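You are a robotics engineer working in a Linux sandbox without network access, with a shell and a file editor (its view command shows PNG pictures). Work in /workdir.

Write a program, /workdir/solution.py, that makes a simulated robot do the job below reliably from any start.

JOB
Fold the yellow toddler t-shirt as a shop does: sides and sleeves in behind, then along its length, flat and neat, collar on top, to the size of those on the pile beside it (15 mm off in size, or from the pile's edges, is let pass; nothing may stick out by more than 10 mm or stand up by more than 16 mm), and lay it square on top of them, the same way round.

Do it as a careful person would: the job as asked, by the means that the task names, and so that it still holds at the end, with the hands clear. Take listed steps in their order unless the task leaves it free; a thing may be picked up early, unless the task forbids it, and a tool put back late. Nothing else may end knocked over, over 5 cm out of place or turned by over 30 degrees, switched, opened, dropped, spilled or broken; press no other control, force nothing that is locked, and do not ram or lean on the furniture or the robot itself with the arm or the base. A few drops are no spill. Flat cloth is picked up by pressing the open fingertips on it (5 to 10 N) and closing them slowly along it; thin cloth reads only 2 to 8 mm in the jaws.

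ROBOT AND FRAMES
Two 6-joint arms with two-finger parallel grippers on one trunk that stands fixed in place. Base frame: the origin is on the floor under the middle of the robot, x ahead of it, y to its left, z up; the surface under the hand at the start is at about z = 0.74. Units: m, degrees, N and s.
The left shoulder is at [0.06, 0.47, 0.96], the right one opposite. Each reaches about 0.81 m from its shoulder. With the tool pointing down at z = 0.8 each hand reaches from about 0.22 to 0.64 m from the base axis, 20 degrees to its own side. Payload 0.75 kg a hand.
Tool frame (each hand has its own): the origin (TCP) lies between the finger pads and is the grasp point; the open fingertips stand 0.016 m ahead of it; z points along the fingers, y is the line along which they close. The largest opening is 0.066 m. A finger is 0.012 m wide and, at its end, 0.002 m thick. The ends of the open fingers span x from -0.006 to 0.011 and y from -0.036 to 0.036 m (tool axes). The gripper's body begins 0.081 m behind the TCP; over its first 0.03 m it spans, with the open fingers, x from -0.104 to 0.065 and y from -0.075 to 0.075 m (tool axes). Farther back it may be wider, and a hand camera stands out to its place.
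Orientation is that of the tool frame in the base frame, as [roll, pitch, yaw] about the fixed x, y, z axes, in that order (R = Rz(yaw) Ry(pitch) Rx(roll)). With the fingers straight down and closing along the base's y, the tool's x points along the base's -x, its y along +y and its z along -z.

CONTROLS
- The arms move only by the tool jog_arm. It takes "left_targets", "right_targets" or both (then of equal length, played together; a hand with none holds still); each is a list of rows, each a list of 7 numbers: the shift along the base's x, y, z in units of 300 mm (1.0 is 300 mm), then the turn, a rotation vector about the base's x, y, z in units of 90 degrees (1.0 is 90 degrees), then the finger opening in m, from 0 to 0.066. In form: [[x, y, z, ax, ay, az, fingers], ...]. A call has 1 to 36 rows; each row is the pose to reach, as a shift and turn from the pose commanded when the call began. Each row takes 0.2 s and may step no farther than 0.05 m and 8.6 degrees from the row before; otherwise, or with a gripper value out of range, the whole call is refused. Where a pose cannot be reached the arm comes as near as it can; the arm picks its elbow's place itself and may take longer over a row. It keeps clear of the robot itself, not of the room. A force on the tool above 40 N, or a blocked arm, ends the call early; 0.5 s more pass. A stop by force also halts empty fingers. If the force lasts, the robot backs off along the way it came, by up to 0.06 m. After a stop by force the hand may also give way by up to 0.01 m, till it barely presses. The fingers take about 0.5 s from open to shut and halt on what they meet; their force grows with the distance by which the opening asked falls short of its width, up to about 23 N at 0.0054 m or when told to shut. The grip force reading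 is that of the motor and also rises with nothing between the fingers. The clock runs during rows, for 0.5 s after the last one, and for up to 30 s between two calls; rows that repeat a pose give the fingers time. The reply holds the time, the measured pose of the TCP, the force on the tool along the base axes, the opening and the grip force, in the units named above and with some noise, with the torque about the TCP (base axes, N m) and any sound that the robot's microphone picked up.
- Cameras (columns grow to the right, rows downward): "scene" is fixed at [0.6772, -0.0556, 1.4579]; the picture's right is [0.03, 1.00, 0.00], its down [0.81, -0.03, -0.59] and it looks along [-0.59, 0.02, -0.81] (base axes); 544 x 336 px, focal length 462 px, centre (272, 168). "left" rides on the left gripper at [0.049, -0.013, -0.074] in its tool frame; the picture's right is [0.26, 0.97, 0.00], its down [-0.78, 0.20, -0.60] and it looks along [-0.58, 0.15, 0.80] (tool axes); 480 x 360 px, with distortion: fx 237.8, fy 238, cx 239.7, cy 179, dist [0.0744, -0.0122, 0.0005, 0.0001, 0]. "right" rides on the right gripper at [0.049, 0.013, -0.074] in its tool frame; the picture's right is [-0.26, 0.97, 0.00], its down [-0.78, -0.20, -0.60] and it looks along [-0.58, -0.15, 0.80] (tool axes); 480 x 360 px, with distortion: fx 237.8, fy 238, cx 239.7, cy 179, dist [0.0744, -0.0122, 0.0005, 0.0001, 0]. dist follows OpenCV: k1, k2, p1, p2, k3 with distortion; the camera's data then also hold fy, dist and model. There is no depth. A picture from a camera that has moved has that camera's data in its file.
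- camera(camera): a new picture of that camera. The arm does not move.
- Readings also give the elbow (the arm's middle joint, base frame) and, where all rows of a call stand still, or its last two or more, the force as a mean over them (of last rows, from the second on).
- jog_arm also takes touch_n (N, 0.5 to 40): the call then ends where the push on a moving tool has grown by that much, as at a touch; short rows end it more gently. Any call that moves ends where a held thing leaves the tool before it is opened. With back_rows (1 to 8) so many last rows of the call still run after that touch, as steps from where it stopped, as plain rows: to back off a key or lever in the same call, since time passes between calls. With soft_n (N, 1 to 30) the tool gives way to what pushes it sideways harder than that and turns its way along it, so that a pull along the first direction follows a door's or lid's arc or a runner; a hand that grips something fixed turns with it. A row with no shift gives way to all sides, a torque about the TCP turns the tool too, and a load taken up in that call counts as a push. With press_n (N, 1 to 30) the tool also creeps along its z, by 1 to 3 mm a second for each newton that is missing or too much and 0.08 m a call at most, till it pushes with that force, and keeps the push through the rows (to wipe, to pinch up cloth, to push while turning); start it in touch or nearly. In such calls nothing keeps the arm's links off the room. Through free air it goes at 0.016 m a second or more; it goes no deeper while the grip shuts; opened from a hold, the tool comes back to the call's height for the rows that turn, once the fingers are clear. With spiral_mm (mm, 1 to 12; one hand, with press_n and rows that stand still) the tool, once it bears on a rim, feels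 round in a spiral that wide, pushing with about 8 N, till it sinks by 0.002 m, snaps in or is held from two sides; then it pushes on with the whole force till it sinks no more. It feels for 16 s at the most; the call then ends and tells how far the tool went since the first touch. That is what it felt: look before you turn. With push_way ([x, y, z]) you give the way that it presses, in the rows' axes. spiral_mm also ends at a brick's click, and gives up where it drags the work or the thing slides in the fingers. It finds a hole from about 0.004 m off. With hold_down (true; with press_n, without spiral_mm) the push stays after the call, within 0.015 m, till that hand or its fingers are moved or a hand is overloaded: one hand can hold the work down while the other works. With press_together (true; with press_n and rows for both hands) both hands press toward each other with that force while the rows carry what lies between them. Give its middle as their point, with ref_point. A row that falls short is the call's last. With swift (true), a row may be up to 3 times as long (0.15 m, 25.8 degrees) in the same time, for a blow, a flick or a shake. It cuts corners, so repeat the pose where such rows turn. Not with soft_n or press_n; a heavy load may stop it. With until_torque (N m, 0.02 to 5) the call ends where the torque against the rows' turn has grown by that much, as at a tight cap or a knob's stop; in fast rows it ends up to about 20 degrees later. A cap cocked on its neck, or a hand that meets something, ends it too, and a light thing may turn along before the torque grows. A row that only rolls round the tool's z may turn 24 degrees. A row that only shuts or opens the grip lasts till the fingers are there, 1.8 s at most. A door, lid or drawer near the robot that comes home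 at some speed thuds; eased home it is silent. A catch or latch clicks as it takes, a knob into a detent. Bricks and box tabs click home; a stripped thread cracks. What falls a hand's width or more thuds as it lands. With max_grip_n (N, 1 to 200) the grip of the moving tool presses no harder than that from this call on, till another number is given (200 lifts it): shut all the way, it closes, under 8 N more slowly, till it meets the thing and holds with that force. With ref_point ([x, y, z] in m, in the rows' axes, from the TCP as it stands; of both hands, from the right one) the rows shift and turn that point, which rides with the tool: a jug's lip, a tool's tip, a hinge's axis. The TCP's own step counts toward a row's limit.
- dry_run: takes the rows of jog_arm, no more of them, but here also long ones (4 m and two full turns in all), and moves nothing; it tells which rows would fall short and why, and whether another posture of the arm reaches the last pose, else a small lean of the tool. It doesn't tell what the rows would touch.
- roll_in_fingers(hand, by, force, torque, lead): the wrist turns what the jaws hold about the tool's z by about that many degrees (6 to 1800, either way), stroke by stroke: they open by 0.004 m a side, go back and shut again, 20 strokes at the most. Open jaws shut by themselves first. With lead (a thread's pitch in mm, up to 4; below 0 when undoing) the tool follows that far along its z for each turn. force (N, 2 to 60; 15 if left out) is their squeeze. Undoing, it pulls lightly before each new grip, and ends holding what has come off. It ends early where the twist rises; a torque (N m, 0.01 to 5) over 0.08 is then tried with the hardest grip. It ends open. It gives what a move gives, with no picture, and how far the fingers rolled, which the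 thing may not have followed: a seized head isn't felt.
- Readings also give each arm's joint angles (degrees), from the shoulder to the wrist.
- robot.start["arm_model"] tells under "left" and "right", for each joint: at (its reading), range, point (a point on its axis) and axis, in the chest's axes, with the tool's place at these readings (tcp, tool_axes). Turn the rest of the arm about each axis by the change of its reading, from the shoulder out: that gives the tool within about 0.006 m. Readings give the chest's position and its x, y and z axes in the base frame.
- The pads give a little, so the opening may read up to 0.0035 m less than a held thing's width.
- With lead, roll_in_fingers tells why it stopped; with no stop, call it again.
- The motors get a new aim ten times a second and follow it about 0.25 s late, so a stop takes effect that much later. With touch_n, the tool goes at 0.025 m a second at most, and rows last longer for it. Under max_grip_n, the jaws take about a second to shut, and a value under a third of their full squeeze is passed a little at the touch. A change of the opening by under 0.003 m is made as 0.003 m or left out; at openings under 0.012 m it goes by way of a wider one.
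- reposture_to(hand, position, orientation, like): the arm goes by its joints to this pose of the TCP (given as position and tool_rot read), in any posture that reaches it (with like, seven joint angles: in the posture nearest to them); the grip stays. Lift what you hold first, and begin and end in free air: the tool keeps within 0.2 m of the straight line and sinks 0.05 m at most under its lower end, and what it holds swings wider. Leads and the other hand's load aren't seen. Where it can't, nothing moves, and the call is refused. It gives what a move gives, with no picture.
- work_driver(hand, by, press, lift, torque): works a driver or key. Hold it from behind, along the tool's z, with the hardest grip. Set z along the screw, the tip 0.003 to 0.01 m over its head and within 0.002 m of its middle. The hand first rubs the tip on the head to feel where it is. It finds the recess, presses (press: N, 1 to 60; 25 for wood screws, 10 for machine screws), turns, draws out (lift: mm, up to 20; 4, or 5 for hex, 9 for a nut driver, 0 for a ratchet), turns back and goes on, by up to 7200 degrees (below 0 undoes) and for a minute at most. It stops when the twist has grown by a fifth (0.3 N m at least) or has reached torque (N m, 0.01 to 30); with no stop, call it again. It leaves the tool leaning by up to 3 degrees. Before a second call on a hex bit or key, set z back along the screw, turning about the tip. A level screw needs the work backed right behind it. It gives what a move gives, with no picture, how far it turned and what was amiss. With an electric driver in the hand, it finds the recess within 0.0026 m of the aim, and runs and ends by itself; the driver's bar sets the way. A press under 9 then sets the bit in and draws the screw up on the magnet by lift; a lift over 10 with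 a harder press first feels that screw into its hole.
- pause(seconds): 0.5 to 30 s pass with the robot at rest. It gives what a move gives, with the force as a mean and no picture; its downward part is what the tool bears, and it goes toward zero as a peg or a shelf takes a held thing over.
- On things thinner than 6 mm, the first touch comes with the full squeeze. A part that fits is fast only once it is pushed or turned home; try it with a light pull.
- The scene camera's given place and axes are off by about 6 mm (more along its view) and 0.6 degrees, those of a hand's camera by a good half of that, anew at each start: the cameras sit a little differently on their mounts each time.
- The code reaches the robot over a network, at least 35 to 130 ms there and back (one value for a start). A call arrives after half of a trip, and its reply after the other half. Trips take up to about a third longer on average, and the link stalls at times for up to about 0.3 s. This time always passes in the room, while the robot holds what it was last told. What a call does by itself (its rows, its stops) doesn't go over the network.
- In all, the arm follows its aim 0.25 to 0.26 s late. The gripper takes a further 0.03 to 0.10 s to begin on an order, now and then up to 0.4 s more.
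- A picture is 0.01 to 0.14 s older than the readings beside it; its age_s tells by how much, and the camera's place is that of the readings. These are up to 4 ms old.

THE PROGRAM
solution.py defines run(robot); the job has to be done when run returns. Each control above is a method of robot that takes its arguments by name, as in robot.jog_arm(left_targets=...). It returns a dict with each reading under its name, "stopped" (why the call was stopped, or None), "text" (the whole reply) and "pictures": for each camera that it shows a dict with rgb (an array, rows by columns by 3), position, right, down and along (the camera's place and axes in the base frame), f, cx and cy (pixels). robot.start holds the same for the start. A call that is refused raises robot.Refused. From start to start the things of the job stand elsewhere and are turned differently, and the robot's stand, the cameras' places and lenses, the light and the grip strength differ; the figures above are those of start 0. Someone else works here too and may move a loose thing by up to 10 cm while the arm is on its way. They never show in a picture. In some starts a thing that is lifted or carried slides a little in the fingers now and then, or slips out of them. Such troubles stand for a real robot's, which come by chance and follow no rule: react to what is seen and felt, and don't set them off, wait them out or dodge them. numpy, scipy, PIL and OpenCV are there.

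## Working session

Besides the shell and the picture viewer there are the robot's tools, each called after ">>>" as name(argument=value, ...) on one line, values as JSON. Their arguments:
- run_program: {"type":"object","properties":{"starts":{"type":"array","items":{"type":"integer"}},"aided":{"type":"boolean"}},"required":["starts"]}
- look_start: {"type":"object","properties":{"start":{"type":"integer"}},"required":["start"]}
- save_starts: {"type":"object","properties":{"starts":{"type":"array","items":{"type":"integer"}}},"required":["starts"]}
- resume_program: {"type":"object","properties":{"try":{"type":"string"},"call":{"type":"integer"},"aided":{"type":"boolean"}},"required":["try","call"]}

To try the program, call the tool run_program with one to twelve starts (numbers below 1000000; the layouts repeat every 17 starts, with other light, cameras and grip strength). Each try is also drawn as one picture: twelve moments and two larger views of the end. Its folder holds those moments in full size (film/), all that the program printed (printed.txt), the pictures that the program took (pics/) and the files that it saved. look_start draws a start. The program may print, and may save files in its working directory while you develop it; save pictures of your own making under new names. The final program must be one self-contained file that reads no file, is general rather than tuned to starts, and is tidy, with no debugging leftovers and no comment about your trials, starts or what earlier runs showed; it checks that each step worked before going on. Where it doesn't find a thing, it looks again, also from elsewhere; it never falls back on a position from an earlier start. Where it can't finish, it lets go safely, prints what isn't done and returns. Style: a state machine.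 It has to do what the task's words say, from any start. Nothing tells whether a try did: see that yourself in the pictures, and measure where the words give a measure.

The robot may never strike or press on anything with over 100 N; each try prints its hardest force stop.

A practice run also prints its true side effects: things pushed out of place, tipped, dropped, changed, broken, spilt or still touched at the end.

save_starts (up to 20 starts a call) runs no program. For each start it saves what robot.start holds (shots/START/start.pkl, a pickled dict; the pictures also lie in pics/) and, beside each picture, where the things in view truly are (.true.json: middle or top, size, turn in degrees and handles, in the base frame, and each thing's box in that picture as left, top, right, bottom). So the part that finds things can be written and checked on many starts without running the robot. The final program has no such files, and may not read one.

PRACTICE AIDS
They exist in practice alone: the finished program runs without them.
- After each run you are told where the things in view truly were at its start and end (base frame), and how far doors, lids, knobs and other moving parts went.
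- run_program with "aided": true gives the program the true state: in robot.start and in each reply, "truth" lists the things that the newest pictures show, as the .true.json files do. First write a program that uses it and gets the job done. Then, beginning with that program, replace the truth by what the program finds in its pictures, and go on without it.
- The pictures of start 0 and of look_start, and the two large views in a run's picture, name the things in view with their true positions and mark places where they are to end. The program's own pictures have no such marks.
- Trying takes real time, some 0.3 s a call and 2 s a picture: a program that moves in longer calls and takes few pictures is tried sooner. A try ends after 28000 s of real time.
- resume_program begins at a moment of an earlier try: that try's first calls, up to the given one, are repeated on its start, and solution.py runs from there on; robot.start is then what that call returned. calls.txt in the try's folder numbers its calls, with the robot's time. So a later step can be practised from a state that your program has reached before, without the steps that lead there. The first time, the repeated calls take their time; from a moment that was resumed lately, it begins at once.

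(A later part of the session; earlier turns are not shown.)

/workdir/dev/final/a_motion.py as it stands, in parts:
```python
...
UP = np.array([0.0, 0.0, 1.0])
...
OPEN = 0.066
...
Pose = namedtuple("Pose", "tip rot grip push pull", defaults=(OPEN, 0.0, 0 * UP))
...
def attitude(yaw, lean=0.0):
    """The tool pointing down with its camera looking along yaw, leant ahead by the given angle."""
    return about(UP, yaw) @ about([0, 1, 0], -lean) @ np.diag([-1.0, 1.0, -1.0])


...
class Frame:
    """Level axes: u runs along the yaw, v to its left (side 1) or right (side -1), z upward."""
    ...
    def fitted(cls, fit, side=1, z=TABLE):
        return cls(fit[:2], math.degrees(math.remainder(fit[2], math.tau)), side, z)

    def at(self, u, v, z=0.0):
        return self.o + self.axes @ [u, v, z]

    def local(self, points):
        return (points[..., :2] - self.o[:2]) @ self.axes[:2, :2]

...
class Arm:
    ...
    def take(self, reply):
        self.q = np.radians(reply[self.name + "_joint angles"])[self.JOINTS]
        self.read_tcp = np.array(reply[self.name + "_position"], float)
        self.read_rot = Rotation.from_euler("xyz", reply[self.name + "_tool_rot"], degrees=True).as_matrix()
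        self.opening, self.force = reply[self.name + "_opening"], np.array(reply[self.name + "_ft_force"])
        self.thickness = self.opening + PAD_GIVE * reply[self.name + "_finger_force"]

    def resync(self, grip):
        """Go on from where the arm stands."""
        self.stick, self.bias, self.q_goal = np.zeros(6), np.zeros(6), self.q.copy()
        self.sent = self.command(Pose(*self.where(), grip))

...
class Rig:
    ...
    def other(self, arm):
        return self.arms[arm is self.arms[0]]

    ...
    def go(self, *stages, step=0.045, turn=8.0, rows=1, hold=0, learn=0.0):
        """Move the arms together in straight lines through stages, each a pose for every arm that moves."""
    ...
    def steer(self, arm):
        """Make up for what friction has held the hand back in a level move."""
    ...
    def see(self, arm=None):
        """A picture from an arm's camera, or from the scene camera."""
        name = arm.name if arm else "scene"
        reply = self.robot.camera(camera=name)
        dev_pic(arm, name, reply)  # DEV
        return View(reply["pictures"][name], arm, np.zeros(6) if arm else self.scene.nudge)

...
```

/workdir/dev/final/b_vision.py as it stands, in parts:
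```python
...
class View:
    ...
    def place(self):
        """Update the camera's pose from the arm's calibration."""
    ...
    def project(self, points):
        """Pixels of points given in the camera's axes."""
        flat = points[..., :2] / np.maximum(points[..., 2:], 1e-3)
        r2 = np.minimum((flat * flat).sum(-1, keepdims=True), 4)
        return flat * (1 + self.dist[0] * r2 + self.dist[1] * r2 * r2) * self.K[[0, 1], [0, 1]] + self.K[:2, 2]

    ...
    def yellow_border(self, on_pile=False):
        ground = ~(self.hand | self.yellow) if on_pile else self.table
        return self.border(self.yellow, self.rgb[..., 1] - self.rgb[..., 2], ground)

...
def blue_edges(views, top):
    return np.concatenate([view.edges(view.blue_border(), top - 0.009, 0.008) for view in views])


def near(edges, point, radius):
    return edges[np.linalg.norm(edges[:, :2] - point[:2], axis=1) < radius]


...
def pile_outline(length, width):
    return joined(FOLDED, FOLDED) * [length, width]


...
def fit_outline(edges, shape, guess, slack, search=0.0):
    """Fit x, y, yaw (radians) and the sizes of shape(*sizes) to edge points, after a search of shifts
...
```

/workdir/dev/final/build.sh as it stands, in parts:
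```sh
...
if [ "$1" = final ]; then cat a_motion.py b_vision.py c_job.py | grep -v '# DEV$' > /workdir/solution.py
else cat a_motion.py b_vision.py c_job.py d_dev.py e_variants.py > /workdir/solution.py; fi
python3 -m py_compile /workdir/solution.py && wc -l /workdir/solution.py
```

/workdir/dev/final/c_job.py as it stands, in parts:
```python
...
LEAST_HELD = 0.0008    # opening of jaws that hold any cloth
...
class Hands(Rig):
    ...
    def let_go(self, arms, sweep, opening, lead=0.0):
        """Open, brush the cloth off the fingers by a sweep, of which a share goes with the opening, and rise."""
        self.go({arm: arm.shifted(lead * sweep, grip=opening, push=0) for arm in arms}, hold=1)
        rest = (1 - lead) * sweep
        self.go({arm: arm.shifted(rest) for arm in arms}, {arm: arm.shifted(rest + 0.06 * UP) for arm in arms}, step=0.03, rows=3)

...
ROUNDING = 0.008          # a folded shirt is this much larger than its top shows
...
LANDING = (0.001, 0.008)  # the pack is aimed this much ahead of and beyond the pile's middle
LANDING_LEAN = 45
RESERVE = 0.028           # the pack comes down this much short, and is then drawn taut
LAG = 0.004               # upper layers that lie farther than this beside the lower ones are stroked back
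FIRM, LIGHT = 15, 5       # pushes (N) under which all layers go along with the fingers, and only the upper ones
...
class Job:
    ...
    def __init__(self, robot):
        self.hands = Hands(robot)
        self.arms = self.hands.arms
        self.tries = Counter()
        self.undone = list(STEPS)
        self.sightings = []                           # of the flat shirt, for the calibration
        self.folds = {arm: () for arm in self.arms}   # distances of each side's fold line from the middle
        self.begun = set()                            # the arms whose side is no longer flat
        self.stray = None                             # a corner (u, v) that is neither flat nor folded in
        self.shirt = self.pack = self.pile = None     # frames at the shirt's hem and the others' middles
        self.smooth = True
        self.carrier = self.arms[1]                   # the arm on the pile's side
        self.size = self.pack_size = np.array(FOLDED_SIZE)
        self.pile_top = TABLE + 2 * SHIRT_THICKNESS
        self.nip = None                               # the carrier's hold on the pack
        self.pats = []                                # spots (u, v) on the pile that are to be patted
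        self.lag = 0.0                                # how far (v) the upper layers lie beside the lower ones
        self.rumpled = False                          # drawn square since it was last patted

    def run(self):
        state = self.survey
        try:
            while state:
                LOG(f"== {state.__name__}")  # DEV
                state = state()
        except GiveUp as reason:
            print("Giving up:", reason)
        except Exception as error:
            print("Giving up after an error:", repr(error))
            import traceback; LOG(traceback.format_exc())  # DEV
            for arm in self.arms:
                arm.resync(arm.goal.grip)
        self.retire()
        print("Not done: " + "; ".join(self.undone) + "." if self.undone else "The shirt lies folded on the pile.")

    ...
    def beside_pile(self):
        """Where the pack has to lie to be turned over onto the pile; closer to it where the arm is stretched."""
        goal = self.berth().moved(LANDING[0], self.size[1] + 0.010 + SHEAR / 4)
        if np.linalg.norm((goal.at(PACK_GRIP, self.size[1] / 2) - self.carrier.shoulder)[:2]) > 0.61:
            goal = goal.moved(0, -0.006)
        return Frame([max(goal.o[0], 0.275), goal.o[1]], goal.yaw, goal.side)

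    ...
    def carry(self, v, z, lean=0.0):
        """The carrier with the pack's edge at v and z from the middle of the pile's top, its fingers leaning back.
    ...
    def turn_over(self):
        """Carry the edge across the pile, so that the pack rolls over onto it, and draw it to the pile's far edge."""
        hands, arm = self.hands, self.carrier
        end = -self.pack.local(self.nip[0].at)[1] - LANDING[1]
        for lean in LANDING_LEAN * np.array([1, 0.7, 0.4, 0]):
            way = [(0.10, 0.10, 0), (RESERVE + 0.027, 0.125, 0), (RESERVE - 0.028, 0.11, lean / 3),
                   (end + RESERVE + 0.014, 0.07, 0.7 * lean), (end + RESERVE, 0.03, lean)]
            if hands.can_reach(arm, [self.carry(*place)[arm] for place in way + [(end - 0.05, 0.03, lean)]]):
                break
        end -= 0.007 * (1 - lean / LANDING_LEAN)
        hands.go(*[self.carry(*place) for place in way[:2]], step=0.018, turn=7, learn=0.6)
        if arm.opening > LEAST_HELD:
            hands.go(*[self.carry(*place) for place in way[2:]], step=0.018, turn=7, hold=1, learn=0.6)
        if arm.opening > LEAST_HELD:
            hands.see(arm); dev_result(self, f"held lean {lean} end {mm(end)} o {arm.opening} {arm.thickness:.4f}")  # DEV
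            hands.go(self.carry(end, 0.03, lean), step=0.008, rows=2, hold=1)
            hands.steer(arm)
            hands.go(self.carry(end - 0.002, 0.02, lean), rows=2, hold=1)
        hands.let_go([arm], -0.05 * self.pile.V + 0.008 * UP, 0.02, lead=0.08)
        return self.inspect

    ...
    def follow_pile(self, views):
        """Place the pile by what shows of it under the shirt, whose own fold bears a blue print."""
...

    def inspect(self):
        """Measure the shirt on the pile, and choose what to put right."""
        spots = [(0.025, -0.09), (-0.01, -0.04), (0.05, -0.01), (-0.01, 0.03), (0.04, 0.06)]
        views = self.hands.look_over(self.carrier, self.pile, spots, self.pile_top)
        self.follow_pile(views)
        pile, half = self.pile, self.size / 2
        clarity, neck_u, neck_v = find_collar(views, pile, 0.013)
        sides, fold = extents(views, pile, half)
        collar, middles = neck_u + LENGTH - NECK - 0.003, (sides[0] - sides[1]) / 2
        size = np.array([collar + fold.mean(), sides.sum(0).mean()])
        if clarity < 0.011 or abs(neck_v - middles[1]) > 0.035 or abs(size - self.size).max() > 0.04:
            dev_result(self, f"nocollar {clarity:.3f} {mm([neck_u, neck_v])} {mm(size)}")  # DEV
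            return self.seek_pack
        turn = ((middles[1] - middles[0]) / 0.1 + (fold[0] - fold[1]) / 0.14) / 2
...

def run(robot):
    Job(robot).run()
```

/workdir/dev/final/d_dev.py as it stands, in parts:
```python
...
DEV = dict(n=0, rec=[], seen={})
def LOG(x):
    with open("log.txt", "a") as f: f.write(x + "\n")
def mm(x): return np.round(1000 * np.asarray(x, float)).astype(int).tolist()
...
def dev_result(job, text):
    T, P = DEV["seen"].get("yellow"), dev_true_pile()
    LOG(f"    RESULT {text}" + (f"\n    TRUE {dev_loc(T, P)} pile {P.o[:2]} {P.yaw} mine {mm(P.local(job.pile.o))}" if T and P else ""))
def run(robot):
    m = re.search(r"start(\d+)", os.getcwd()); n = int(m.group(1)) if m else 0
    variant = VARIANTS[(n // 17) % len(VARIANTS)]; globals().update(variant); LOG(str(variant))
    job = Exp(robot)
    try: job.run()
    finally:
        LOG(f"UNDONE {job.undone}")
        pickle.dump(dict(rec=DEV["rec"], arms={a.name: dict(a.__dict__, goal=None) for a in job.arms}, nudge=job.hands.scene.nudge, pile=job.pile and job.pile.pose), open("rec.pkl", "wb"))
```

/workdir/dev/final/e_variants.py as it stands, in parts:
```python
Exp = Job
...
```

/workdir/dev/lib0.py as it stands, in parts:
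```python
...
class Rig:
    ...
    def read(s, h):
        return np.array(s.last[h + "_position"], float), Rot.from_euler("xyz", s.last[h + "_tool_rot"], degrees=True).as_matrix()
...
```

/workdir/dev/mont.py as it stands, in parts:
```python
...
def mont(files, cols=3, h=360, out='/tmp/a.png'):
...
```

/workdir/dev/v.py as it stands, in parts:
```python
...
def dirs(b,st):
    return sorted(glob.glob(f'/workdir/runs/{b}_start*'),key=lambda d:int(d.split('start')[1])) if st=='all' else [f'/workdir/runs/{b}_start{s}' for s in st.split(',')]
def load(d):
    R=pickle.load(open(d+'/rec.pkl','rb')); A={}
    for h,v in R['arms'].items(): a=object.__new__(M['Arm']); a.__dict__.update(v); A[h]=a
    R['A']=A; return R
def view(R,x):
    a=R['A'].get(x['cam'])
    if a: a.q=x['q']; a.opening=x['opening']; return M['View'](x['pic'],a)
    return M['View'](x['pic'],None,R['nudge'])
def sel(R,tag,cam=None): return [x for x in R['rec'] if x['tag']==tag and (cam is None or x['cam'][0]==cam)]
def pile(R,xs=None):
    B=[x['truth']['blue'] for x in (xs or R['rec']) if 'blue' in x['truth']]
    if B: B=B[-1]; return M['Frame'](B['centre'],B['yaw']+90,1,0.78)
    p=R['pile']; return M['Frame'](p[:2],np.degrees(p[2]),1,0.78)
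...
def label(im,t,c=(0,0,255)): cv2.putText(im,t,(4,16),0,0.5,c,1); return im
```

```bash
cd /workdir/dev; python3 land.py 019 020 021; cat v.py; grep -A25 "== turn_over" /workdir/runs/021_start2267/log.txt | cut -c1-260
```

```text
     n      L      o      g     o2   slid     c0   edge   pinv   mine tipheld tipend     hc     hl      c   left  right    hem   neck  seenl  seenr
  2242     15    7.7     12    7.2     -2     -1    270    248     -2    -35    -62      0     70    -11     70    -82     -4      3     72   -102
  2026      3    7.3      8    7.0      1     -1    269    249     -4    -39    -79     30    106     -7     78    -84      0     -6     78    -93
  2068     11    7.2     15    6.9     -2     -2    274    243     -5    -36    -65      8     84     -6     76    -84      8      1     82    -92
  1878      8    6.5      6    3.7      0     -1    274    256      0    -26    -73     37    113     -2     80    -84      8      3     86    -82
  2144      2    6.9      8    6.6     -1      2    275    249      3    -31    -59     16     84     -2     79    -87      6      3     83    -90
  2105     14    7.2     12    6.7      1      1    276    243     -4    -36    -63     12     86     -1     80    -76      1      5     82    -86
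  2395     15    6.7     15    6.3     -5     -5    267    240     -4    -37    -63     13     82     -1     80    -84    -12      8     85    -90
  2002     13    6.8     14    6.5     -4     -3    270    250      3    -33    -60     24    104      1     84    -85     12     11     92    -90
  2205     12    7.1     12    7.1     -6     -8    274    237     -1    -32    -60     23    100      2     92    -86     18     -2     93    -88
  2221     11    6.7     12    6.4     -2      0    277    245     -2    -33    -62     21     96      2     82    -84     14      4     88    -87
  2113      5    7.3     10    6.6     -2     -1    273    249     -1    -35    -64     19    100      3     88    -84     10     12     95    -90
  1836      0    7.3      8    6.5      4      4    276    254     -2    -40    -67     28    107      4     83    -83      8     10     89    -88
  1928      7    6.7      8    6.7     -1     -1    275    250     -1    -35    -66     29    108      4     88    -78      8      6     90    -84
  1982     10    6.4     11    6.2      2      0    274    250     -2    -40    -68     29    110      4     85    -78      8      7     88    -84
  2126      1    7.4     10    6.5     -1      1    274    249      1    -31    -59     24     94      4     84    -82      0      4     86    -82
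  2358     12    8.0      8    7.2     -2     -2    270    246     -4    -34    -65     21     97      4     84    -84     10      4     90    -86
  2167      8    7.1     16    6.3     -1      5    284    257     -1    -29    -58     25    105      5     88    -78     28     10     94    -81
  2404      7    7.3      8    6.8      1      1    274    251      0    -28    -58     23     96      6     90    -72     17     12     92    -78
  2414      0    6.3     14    6.1     -2     -1    276    250     -1    -35    -63     28    110      7     92    -78     12      2     96    -84
  2343     14    7.3      8    6.6      0     -4    268    242     -2    -36    -63     29    104      8     95    -75     20     11     96    -84
  1859      6    4.8     33    4.4      1     -5    270    247      5    -30    -57     31    103      9     90    -74     22     10     90    -76
  1918     14    6.1     15    5.0      1     -6    270    241     -1    -32    -62     27    105      9     92    -74     12     11     96    -77
  2323     11    8.1      6    7.2      3      3    279    250     -5    -38    -67     30    109     10     98    -72     16      6    100    -86
  2080      6    6.4      7    6.3      7      2    280    265      7    -28    -66     41    116     13     95    -74     25     12     93    -94
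  2048      8    6.7     12    6.2     -2      5    278    258      0    -25    -54     35    105     14     92    -68     24     14     96    -72
  2250      6    5.9      6    5.1      1     -4    268    249      5    -27    -55     35    111     14     92    -68     38     30    101    -71
  2372      9    6.7     12    6.1      1      2    280    259      5    -31    -59     37    114     14    103    -75     24     19    105    -80
  1942      4    4.3     33    4.3     -1     -2    272    253      1    -23    -61     45    116     15    104    -74     24     11    106    -79
  1960      5    7.1     10    6.2      3      5    284    255     -1    -27    -65     41    108     17    103    -72      8     15    106    -80
  2267      6    6.1      8    4.4      4     -3    275    259      5    -32    -60     41    114     18    101    -71     30     18    109    -78
  2286      8    6.3     18    6.1      3      9    284    263     -1    -27    -55     37    108     18    104    -70     28     15    108    -76
  2447     16    4.6     33    4.3      2      2    278    256      4    -23    -56     43    104     19    110    -73     32     21    114    -82
  2185      9    6.3      3    3.0     -2     -1    274    252      5    -29    -56     37    118     24    113    -60     21     22    114    -70
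  2022     16    5.8      6    5.0      3      4    282    273      5    -18    -56     48    116     29    107    -56     40     26    112    -68
  2303      8    4.0     27    3.8     -1      5    284    265      3    -27    -54     46    112     34    116    -55     50     31    117    -62
  2149      9      7     13      6      0      0    275    251      0    -31    -62     29    103      8     91    -76     16     11     95    -83
 175.1    4.5    0.9    7.5    1.1    2.7    3.6    4.8    7.6    3.3    5.1    5.2   11.0   11.0    9.8   10.9    7.9   12.9    8.4   10.7    8.1
  0.15   0.01  -0.63   0.24  -0.64   0.37   0.38   0.55   0.67   0.60   0.64   0.58   0.84   0.70   1.00   0.95   0.90   0.83   0.86   0.95   0.83
"""shared loader for the new rec format"""
import sys, glob, cv2, pickle, numpy as np, os, re
sys.path.insert(0,'/workdir/dev'); from mont import mont
M={}
exec(''.join(open('/workdir/dev/final/'+f).read() for f in ('a_motion.py','b_vision.py','c_job.py')),M); M['LOG']=lambda x:None
def dirs(b,st):
    return sorted(glob.glob(f'/workdir/runs/{b}_start*'),key=lambda d:int(d.split('start')[1])) if st=='all' else [f'/workdir/runs/{b}_start{s}' for s in st.split(',')]
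def load(d):
    R=pickle.load(open(d+'/rec.pkl','rb')); A={}
    for h,v in R['arms'].items(): a=object.__new__(M['Arm']); a.__dict__.update(v); A[h]=a
    R['A']=A; return R
def view(R,x):
    a=R['A'].get(x['cam'])
    if a: a.q=x['q']; a.opening=x['opening']; return M['View'](x['pic'],a)
    return M['View'](x['pic'],None,R['nudge'])
def sel(R,tag,cam=None): return [x for x in R['rec'] if x['tag']==tag and (cam is None or x['cam'][0]==cam)]
def pile(R,xs=None):
    B=[x['truth']['blue'] for x in (xs or R['rec']) if 'blue' in x['truth']]
    if B: B=B[-1]; return M['Frame'](B['centre'],B['yaw']+90,1,0.78)
    p=R['pile']; return M['Frame'](p[:2],np.degrees(p[2]),1,0.78)
def ortho(V,F,u0,u1,v0,v1,z,ppm):
    us=np.arange(u1,u0,-1/ppm); vs=np.arange(v1,v0,-1/ppm)
    G=M['level_grid'](us,vs,z).astype(float)@F.axes.T+F.o
    out=np.zeros(G.shape,np.float32); best=np.zeros(G.shape[:2])
    for v in V:
        ok=v.sample(cv2.erode((~v.hand).astype(np.uint8),np.ones((5,5))),G)>0.99
        d=G-v.c; w=ok*(d@v.rot[:,2]>0)*(-d[...,2])/np.linalg.norm(d,axis=-1)**2.5
        im=v.sample(v.rgb,G); m=w>best; out[m]=im[m]; best[m]=w[m]
    return np.ascontiguousarray(np.clip(out*215,0,255).astype(np.uint8)[...,::-1])
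def label(im,t,c=(0,0,255)): cv2.putText(im,t,(4,16),0,0.5,c,1); return im
== turn_over
    DRY every row is in reach
[119 turn_over] t=158.7 
    r tip=[0.5359, -0.3083, 0.9039] err=[-0.6, 1.3, -1.1] rerr=[0.4, -0.2, -0.0] F=[3.6, 3.1, -1.0] o=0.0048 g=33.1 q=[24, 21, 91, -16, 54, 46]
[120 turn_over] t=161.5 
    r tip=[0.5101, -0.3977, 0.8116] err=[-0.2, -0.9, 1.6] rerr=[-0.0, -0.0, -0.4] F=[2.0, 0.2, 2.1] o=0.0044 g=33.1 q=[-7, 25, 123, 92, 37, -66]
    RESULT held lean 45.0 end -64 o 0.0044 0.0070
    TRUE top 80 c [-14, 41, 13] box [[-95, 111, -12], [-30, -48, 40], [67, -51, 2], [76, 116, -11]] neck [77, 35, 10] own [[83, 86, 5], [65, 5, 16], [-5, 75, 12], [1, 1, 6]] pile [ 0.516 -0.366] -17.0 mine [0, 5]
[122 turn_over] t=163.1 
    r tip=[0.5033, -0.4226, 0.8106] err=[1.0, 0.9, 0.6] rerr=[0.2, -0.0, 0.3] F=[1.1, 1.6, -0.2] o=0.0044 g=32.7 q=[-12, 25, 124, 88, 40, -66]
[123 turn_over] t=164.2 
    r tip=[0.5026, -0.4242, 0.7986] err=[0.9, 1.2, -1.4] rerr=[0.4, -0.0, 0.1] F=[-0.1, 0.9, 2.2] o=0.0044 g=33.0 q=[-12, 27, 124, 90, 41, -69]
[124 turn_over.let_go] t=165.2 
    r tip=[0.5001, -0.4292, 0.7975] err=[-0.4, 0.1, -3.2] rerr=[0.1, 0.1, 0.4] F=[2.2, -0.4, -0.6] o=0.0204 g=0.1 q=[-13, 27, 124, 89, 41, -69]
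[125 turn_over.let_go] t=166.9 
    r tip=[0.4898, -0.4739, 0.8667] err=[2.5, -0.5, -1.3] rerr=[0.4, 0.2, -0.6] F=[-0.5, -0.1, -2.2] o=0.0204 g=0.0 q=[-21, 16, 123, 72, 47, -53]
== inspect
[126 inspect] t=169.9 
    r tip=[0.5169, -0.4555, 0.9698] err=[1.0, -0.6, -0.2] rerr=[-0.1, 0.2, 0.1] F=[-4.1, 0.3, -0.3] o=0.066 g=0.0 q=[-4, 18, 81, 11, 79, 100]
[128 inspect] t=170.9 
    r tip=[0.4996, -0.3952, 0.971] err=[2.9, 1.7, 1.0] rerr=[0.1, 0.3, 0.5] F=[4.0, 0.2, 0.5] o=0.066 g=0.1 q=[4, 15, 86, 11, 76, 107]
[130 inspect] t=172.0 
    r tip=[0.5636, -0.3839, 0.9713] err=[0.8, 1.5, 1.3] rerr=[0.0, -0.0, 0.2] F=[-5.0, -0.6, -1.6] o=0.066 g=0.0 q=[5, 28, 65, 10, 83, 109]
[132 inspect] t=173.0 
    r tip=[0.5193, -0.3259, 0.9695] err=[2.4, 3.9, -0.5] rerr=[-0.1, 0.4, 0.6] F=[5.1, 0.4, 0.1] o=0.066 g=0.1 q=[13, 21, 77, 10, 78, 116]
[134 inspect] t=174.1 
```

```bash
cd /workdir/dev; cat > scenes.py <<'E'
from v import *
import json
ims=[]
for d in sorted(dirs('020','all')+dirs('021','all'),key=lambda d:int(d.split('start')[1])%17):
    R=load(d); n=int(d.split('start')[1]); xs=sel(R,'take_pack','s')
    F=pile(R)
    j=sorted(glob.glob(d+'/pics/*scene*.json'))
    if not xs: print(n,n%17,'no pic', json.load(open(j[0]))['position'] if j else ''); continue
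    w=view(R,xs[-1]); px=w.project((np.array([F.at(u,.09) for u in(-.09,.09)])-w.c)@w.rot)
    print(n,n%17,w.c.round(2),w.rot[:,2].round(2),(F.local(w.c)).round(2),px.round().astype(int).tolist(),w.rgb.shape,w.K[0,0].round())
    ims.append(label(xs[-1]['pic']['rgb'][...,::-1].copy(),f'{n} L{n%17}'))
mont(ims[::2][:12],4,240)
E
python3 scenes.py; ls /workdir/shots | head -50
```

```text
2414 0 [0.64 0.18 1.44] [-0.5  -0.32 -0.8 ] [0.16 0.65] [[107, 146], [22, 213]] (336, 544, 3) 462.0
2126 1 [ 0.71 -0.08  1.46] [-0.59  0.08 -0.8 ] [0.34 0.25] [[68, 251], [90, 359]] (336, 544, 3) 462.0
2144 2 [ 0.04 -0.41  1.46] [ 0.46  0.53 -0.71] [-0.37 -0.03] [[425, 404], [527, 355]] (336, 544, 3) 462.0
2113 5 [0.72 0.31 1.22] [-0.62 -0.6  -0.5 ] [0.21 0.8 ] [[147, 175], [46, 213]] (336, 544, 3) 462.0
2080 6 [-0.14  0.4   1.24] [ 0.67 -0.61 -0.42] [-0.82  0.59] [[320, 189], [280, 159]] (336, 544, 3) 462.0
2250 6 [0.69 0.17 1.44] [-0.48 -0.35 -0.8 ] [0.01 0.57] [[149, 191], [46, 247]] (336, 544, 3) 462.0
2267 6 [ 0.74 -0.12  1.45] [-0.62  0.1  -0.77] [0.14 0.3 ] [[152, 320], [107, 461]] (336, 544, 3) 462.0
2404 7 [-0.05  0.31  1.4 ] [ 0.58 -0.52 -0.63] [-0.18  0.76] [[416, 217], [329, 184]] (336, 544, 3) 462.0
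2048 8 [-0.13  0.29  1.53] [ 0.58 -0.41 -0.7 ] [-0.7  0.4] [[380, 209], [359, 152]] (336, 544, 3) 462.0
2167 8 [0.62 0.37 1.54] [-0.32 -0.54 -0.78] [-0.06  0.79] [[265, 139], [184, 142]] (336, 544, 3) 462.0
2286 8 [-0.16  0.26  1.5 ] [ 0.63 -0.39 -0.67] [-0.71  0.36] [[384, 221], [365, 164]] (336, 544, 3) 462.0
2303 8 [0.52 0.26 1.57] [-0.28 -0.47 -0.84] [-0.1   0.68] [[254, 144], [178, 147]] (336, 544, 3) 415.0
2185 9 [ 0.7  -0.33  1.36] [-0.58  0.47 -0.67] [0.2  0.11] [[145, 387], [200, 552]] (336, 544, 3) 462.0
2372 9 [ 0.74 -0.13  1.41] [-0.65  0.19 -0.74] [0.21 0.31] [[95, 326], [71, 479]] (336, 544, 3) 462.0
2068 11 [ 0.79 -0.51  1.3 ] [-0.63  0.54 -0.56] [0.28 0.13] [[174, 361], [185, 530]] (336, 544, 3) 462.0
2221 11 [-0.02 -0.4   1.38] [ 0.69  0.43 -0.58] [-0.49 -0.15] [[423, 341], [503, 292]] (336, 544, 3) 462.0
2323 11 [ 0.74 -0.24  1.45] [-0.53  0.28 -0.8 ] [0.11 0.35] [[89, 340], [55, 496]] (336, 544, 3) 462.0
2205 12 [ 0.01 -0.42  1.42] [ 0.48  0.61 -0.63] [-0.32 -0.2 ] [[391, 373], [506, 354]] (336, 544, 3) 462.0
2358 12 [-0.01  0.28  1.45] [ 0.51 -0.5  -0.7 ] [-0.65  0.43] [[351, 183], [319, 128]] (336, 544, 3) 462.0
2105 14 [ 0.71 -0.19  1.46] [-0.52  0.31 -0.79] [0.19 0.17] [[124, 343], [172, 473]] (336, 544, 3) 462.0
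2343 14 [0.7  0.48 1.25] [-0.54 -0.66 -0.52] [0.17 0.84] [[139, 172], [39, 205]] (336, 544, 3) 462.0
2242 15 [ 0.66 -0.27  1.42] [-0.51  0.43 -0.74] [0.16 0.05] [[119, 404], [236, 495]] (336, 544, 3) 462.0
2395 15 no pic [0.6539, -0.4099, 1.3]
2447 16 no pic [-0.0399, -0.4289, 1.326]
0
1
10
11
12
13
14
15
16
2
205
225
245
265
285
3
305
308
328
348
368
388
391
4
5
6
7
8
9
```

```bash
cd /workdir/dev; python3 - <<'E'
import glob,re,numpy as np
for b in ('020','021'):
  for d in sorted(glob.glob(f'/workdir/runs/{b}_*'),key=lambda d:int(d.split('start')[1])%17):
    t=open(d+'/log.txt').read(); n=int(d.split('start')[1])
    L=re.findall(r'RESULT seen neck (\[.*?\]) \S+ sides (\[\[.*?\]\]) fold (\[.*?\]) shift (\[.*?\]) turn (\S+) bump (\d+)(?: lag (\S+))?.*\n +TRUE top (\d+) c (\[.*?\]) box (\[\[.*?\]\]) neck (\[.*?\])',t)
    if len(L)<2: continue
    def f(x):
        box=np.array(eval(x[9])); return f"sh {x[3]:9} t {x[4]:>5} lag {x[6]:>3} | u {box[:,0].min()} {box[:,0].max()} v {box[:,1].max()} {box[:,1].min()} nk {eval(x[10])[:2]} top {x[7]}"
    st=''.join({'pat':'p','square':'Q','smooth_top':'s'}.get(s,'') for s in re.findall(r'== (\w+)',t[t.index('== turn_over'):]))
    print(f'{n} L{n%17:<2}',f(L[1]),' ==',st,'==> ',f(L[-1]))
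E
python3 - <<'E'
import pickle,numpy as np
s=pickle.load(open('/workdir/shots/0/start.pkl','rb')); print(s['arm_model']['left']['range'])
E
head -5 /workdir/runs/021_start2303/calls.txt; grep -n "== \(check_slide\|take_pack\|turn_over\|slide\)" -A1 /workdir/runs/021_start2303/log.txt | cut -c1-150
```

```text
2126 L1  sh [-11, 5]  t  -5.4 lag     | u -116 74 v 94 -84 nk [72, 3] top 30  == psQp ==>  sh [-2, 5]   t  -1.4 lag     | u -102 75 v 92 -80 nk [81, 9] top 30
2144 L2  sh [2, -7]   t   1.3 lag     | u -105 78 v 80 -96 nk [85, -5] top 31  == psQQp ==>  sh [2, -1]   t  -0.9 lag     | u -98 85 v 87 -91 nk [89, 4] top 29
2113 L5  sh [0, -3]   t   5.4 lag     | u -99 68 v 94 -92 nk [82, 3] top 32  == psQpQppQp ==>  sh [-3, -4]  t  -0.4 lag     | u -96 75 v 86 -99 nk [83, 1] top 33
2080 L6  sh [-4, -2]  t   3.1 lag     | u -103 80 v 96 -78 nk [78, 8] top 29  == psQp ==>  sh [-3, -2]  t   2.3 lag     | u -104 82 v 97 -76 nk [81, 8] top 28
2048 L8  sh [12, 3]   t   1.3 lag     | u -90 93 v 87 -84 nk [96, 0] top 33  == psQp ==>  sh [6, 5]    t   0.2 lag     | u -93 89 v 90 -83 nk [90, -1] top 32
2167 L8  sh [-1, 0]   t   5.0 lag     | u -103 75 v 91 -90 nk [80, 2] top 31  == psQQQpQp ==>  sh [6, -21]  t   1.9 lag     | u -98 89 v 62 -108 nk [86, -25] top 27
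2185 L9  sh [-4, 15]  t  -4.0 lag     | u -102 72 v 109 -76 nk [82, 12] top 30  == psQQpQp ==>  sh [-4, 5]   t   0.4 lag     | u -95 75 v 100 -86 nk [86, -2] top 31
2068 L11 sh [-1, -11] t   4.0 lag     | u -107 72 v 77 -95 nk [79, -7] top 30  == psQQp ==>  sh [-1, -3]  t  -0.4 lag     | u -103 71 v 90 -83 nk [84, 5] top 32
2221 L11 sh [0, 1]    t   1.0 lag     | u -97 81 v 90 -84 nk [84, -3] top 33  == psp ==>  sh [0, 0]    t   1.4 lag     | u -97 81 v 90 -85 nk [83, -3] top 30
2205 L12 sh [4, -1]   t   1.8 lag     | u -95 80 v 96 -96 nk [85, -10] top 30  == psQpQpQpQp ==>  sh [1, -10]  t  -2.0 lag     | u -94 88 v 83 -90 nk [78, -17] top 30
2105 L14 sh [5, -8]   t   1.9 lag     | u -95 79 v 77 -87 nk [85, -2] top 30  == psQp ==>  sh [-3, -3]  t   3.1 lag     | u -100 71 v 84 -86 nk [79, 8] top 30
2242 L15 sh [-7, -16] t   5.9 lag     | u -111 72 v 65 -106 nk [74, 0] top 29  == psQp ==>  sh [-3, -1]  t  -2.7 lag     | u -99 73 v 87 -79 nk [83, 11] top 32
2414 L0  sh [3, 6]    t  -3.4 lag   0 | u -97 92 v 96 -80 nk [87, 3] top 32  == pQp ==>  sh [-2, 2]   t  -2.3 lag   0 | u -100 86 v 90 -82 nk [82, 1] top 31
2250 L6  sh [-6, 14]  t   4.7 lag   9 | u -109 77 v 105 -76 nk [78, 29] top 31  == psQQQsQp ==>  sh [-1, 2]   t   1.8 lag  -2 | u -100 80 v 95 -82 nk [86, 6] top 31
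2267 L6  sh [-8, 12]  t   1.8 lag   0 | u -103 81 v 106 -78 nk [75, 16] top 30  == pQsQsQsQQ ==>  sh [-3, 9]   t  -0.4 lag -18 | u -99 85 v 105 -77 nk [81, -6] top 39
2404 L7  sh [0, 9]    t   3.3 lag   1 | u -101 88 v 101 -78 nk [85, 13] top 29  == pQsQsQpp ==>  sh [-1, 4]   t   1.5 lag  -3 | u -99 89 v 94 -79 nk [84, 4] top 27
2286 L8  sh [8, 18]   t   5.0 lag  -2 | u -93 88 v 112 -69 nk [94, 17] top 29  == pQssQsQQp ==>  sh [7, 10]   t   1.1 lag -16 | u -96 89 v 103 -91 nk [95, -7] top 28
2303 L8  sh [5, 27]   t  -0.3 lag   4 | u -93 82 v 121 -59 nk [94, 31] top 26  == psQsQsQQpQ ==>  sh [7, 6]    t   3.8 lag -23 | u -104 90 v 108 -100 nk [86, -20] top 28
2372 L9  sh [4, 13]   t   2.8 lag   4 | u -96 78 v 112 -77 nk [88, 19] top 34  == pQsQsQsQQ ==>  sh [0, 4]    t   1.6 lag -17 | u -94 86 v 91 -86 nk [84, 1] top 34
2323 L11 sh [0, 6]    t  -0.3 lag   0 | u -103 73 v 99 -80 nk [82, 4] top 30  == pQp ==>  sh [-1, 5]   t  -0.8 lag  -2 | u -102 72 v 98 -82 nk [81, 2] top 30
2358 L12 sh [-2, 0]   t  -0.9 lag  -2 | u -103 81 v 83 -92 nk [81, -5] top 29  == p ==>  sh [-2, 0]   t  -0.9 lag  -2 | u -103 81 v 83 -92 nk [81, -5] top 29
2343 L14 sh [1, 6]    t   2.9 lag   1 | u -94 88 v 103 -78 nk [83, 11] top 32  == pQpQsp ==>  sh [-1, 4]   t   2.7 lag  -2 | u -95 87 v 104 -78 nk [81, 7] top 32
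2395 L15 sh [0, -3]   t  -2.6 lag  14 | u -96 80 v 82 -99 nk [88, 6] top 31  == psQsps ==>  sh [1, -2]   t  -1.4 lag   7 | u -95 76 v 85 -85 nk [88, 5] top 33
2447 L16 sh [5, 16]   t  -0.6 lag   1 | u -94 77 v 123 -86 nk [92, 19] top 29  == pQsQssQQQ ==>  sh [-1, 10]  t   3.0 lag -28 | u -94 85 v 116 -78 nk [88, 1] top 37
[[-175.0, 175.0], [-104.0, 70.0], [0.0, 0.0], [2.0, 178.0], [-175.0, 175.0], [-105.0, 126.0], [-175.0, 175.0]]
1 2.5 s jog_arm
2 2.7 s camera
3 2.9 s camera
4 4.4 s jog_arm
5 4.5 s camera
188:== slide
189-[102 slide.hover] t=151.7 
--
199:== check_slide
200-[107 check_slide] t=163.0 
--
211:== slide
212-[115 slide.hover] t=171.1 
--
222:== check_slide
223-[120 check_slide] t=179.9 
--
234:== take_pack
235-    DRY every row is in reach
--
247:== turn_over
248-    DRY every row is in reach
```

```bash
cd /workdir/dev/final; sed -n 117,122p /workdir/runs/021_start2303/calls.txt; cp c_job.py /tmp/c_job_021.py; python3 - <<'E'
s=open('c_job.py').read()
old=s[s.index("        hands.go(*[self.carry(*place) for place in way[:2]], step=0.018, turn=7, learn=0.6)"):s.index("    def inspect(self):")]
new='''        for part, hold in ((way[:2], 0), (way[2:], 1)):
            if arm.opening > LEAST_HELD:
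                hands.go(*[self.carry(*place) for place in part], step=0.018, turn=7, hold=hold, learn=0.6)
        self.landing = end, lean
        return self.draw_flush if arm.opening > LEAST_HELD else self.release

    def draw_flush(self):
        """Draw the pack taut and on, with the free hand watching, till its trailing edge is over the pile's."""
        hands, arm, watcher = self.hands, self.carrier, self.hands.other(self.carrier)
        (end, lean), parked = self.landing, watcher.goal
        x, y, _ = self.pile.o - watcher.shoulder
        post = Frame(watcher.shoulder, np.clip(math.degrees(math.atan2(y, x)), -62, 62)).at(0.63, 0, 0.28)
        x, y, _ = self.pile.at(0, 0.06) - post
        hands.go({watcher: Pose(post, attitude(math.degrees(math.atan2(y, x)), 30))})
        over = 0.0
        for _ in range(5):
            end -= min(over, 0.012)
            hands.go(self.carry(end, 0.03, lean), step=0.008, rows=2, hold=1)
            hands.steer(arm)
            over = self.overhang(hands.see(watcher))
            dev_result(self, f"held lean {lean} end {mm(end)} o {arm.opening} {arm.thickness:.4f} over {mm(over)}")  # DEV
            if over < 0.003 or arm.opening < LEAST_HELD or end < self.landing[0] - 0.03:
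                break
        hands.go({watcher: parked})
        hands.go(self.carry(end - 0.002, 0.02, lean), rows=2, hold=1)
        return self.release

    def overhang(self, view):
        """How far the pack's trailing edge lies beyond its place. Zero if that can't be seen."""
        pile = self.pile_under([view], [0.008, 0.008, 0.02])
        edges = near(view.edges(view.yellow_border(True), self.pile_top + 0.009, 0.009), pile.o, 0.22)
        u, v = pile.local(edges).T
        trailing = v[(edges[:, 2:] @ pile.V[:2] > 0.7) & (abs(u) < 0.075) & (v > 0.04)]
        LOG(f"    TRAIL {len(trailing)} {mm(np.quantile(trailing, [.1, .3, .5, .7, .9])) if len(trailing) else 0}")  # DEV
        return np.median(trailing) - self.size[1] / 2 - FLUSH if len(trailing) > 8 else 0.0

    def release(self):
        self.hands.let_go([self.carrier], -0.05 * self.pile.V + 0.008 * UP, 0.02, lead=0.08)
        return self.inspect

    # ------------------------------------------------------------ neatening

    def pile_under(self, views, slack):
        """The pile's frame by what shows of it under the shirt, whose own fold bears a blue print."""
        edges = near(blue_edges(views, self.pile_top), self.pile.o, 0.18)
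        edges = edges[(edges[:, 2:] @ self.pile.U[:2] > -0.3) & (self.pile.local(edges)[:, 0] > -0.07)]
        fit, good = fit_outline(edges, lambda: pile_outline(*(self.size - ROUNDING)), self.pile.pose, slack)
        LOG(f"    FOLLOW {mm(self.pile.local(fit[:2]))} {math.degrees(fit[2]) - self.pile.yaw:.1f} {len(good)}/{len(edges)}")  # DEV
        return Frame.fitted(fit, self.pile.side, self.pile_top) if len(good) > max(18, 0.7 * len(edges)) else self.pile

'''
s=s.replace(old,new)
s=s.replace("        self.follow_pile(views)\n        pile, half = self.pile, self.size / 2","        self.pile = self.pile_under(views, [0.003, 0.004, 0.015])\n        pile, half = self.pile, self.size / 2")
s=s.replace("LANDING_LEAN = 45\n","LANDING_LEAN = 45\nFLUSH = 0.0\n")
s=s.replace("        self.pats = []                                # spots","        self.landing = None                           # where (v) and how leant it ends the turn onto the pile\n        self.pats = []                                # spots")
s=s.replace("        state = self.survey\n","        state = self.survey\n        state = getattr(self, DEV.get('state', 'survey'))  # DEV\n")
open('c_job.py','w').write(s)
d=open('d_dev.py').read()
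d=d.replace("    job = Exp(robot)\n","    job = Exp(robot) if 'arm_model' in robot.start and robot.start['clock'] < 1 else dev_resume(robot, n)\n")
d=d.replace("def run(robot):\n",'''def dev_resume(robot, n):
    import glob
    class Proxy:
        start = pickle.load(open(f"/workdir/shots/{n}/start.pkl", "rb"))
        def __getattr__(self, k): return getattr(robot, k)
    job = Exp(Proxy()); src = sorted(d for d in glob.glob(f"/workdir/runs/*_start{n}") if os.path.exists(d + "/rec.pkl"))[0]
    R = pickle.load(open(src + "/rec.pkl", "rb")); t = open(src + "/log.txt").read()
    for a in job.arms:
        a.offsets, a.mount = R["arms"][a.name]["offsets"], R["arms"][a.name]["mount"]; a.take(robot.start); a.resync(OPEN)
    job.hands.scene.nudge = R["nudge"]
    job.pile = Frame.fitted(R["pile"], 1, 0.78); job.size = np.array(eval(re.search(r"PILE near size (\\[.*?\\])", t)[1])) / 1000 + ROUNDING
    job.pack = job.beside_pile(); job.tries["slide the shirt to the pile"] = 3; DEV["state"] = "check_slide"
    return job
def run(robot):
''')
open('d_dev.py','w').write(d)
E
grep -n "def inspect" -A62 c_job.py | sed -n 28,50p
```

```text
117 174.2 s jog_arm
118 175.2 s jog_arm
119 176.9 s jog_arm
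120 179.9 s jog_arm
121 180.1 s camera
122 181.2 s jog_arm
681-        dev_result(self, f"seen neck {mm([neck_u, neck_v])} {clarity:.3f} sides {mm(sides)} fold {mm(fold)} shift {mm(pile.local(self.pack.o))} turn {math.degrees(turn):.1f} bump {mm(bumps.max())} lag {mm(self.lag)} rear {mm(self.pack.rear(size))} {self.undone}")  # DEV
682-
683-        middle = np.clip(middles.mean(), -0.01, 0.01)
684-        self.pats = [(u, middle + v) for u, v in PAT_SPOTS]
685-        if not self.tries["pat"]:
686-            self.pats[:0] = [(PAT_INSET - np.interp(v, [-0.07, 0.07], fold[::-1]), middle + v) for v in (0.062, 0.021, -0.021, -0.062)]
687-            return self.pat
688-        if abs(self.lag) > LAG + 0.002 * self.tries["smooth"] and self.tries["smooth"] < 3:
689-            return self.smooth_top
690-        if self.tries["square"] == 5:
691-            return None
692-        off = abs(self.berth().local(self.pack.o)).max() + 0.05 * abs(turn) - 0.001 * self.tries["square"]
693-        if off > SQUARE or self.pack.rear(size) < STAND + 0.009:
694-            return self.square
695-        if self.rumpled:
696-            return self.pat
697-        self.pats = []
698-        while bumps.max() > 0.012 and len(self.pats) < 3 and self.tries["pat"] < 4:
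699-            k = np.unravel_index(bumps.argmax(), bumps.shape)
700-            self.pats.append((u[k], v[k]))
701-            bumps[np.hypot(u - u[k], v - v[k]) < 0.035] = 0
702-        return self.pat if self.pats else None
703-
```

>>> save_starts(starts=[2303,2447,2242])

```text
shots/2303: start.pkl, pics/000_scene.true.json, pics/000_right.true.json, pics/000_left.true.json
shots/2447: start.pkl, pics/000_scene.true.json, pics/000_right.true.json, pics/000_left.true.json
shots/2242: start.pkl, pics/000_scene.true.json, pics/000_right.true.json, pics/000_left.true.json
```

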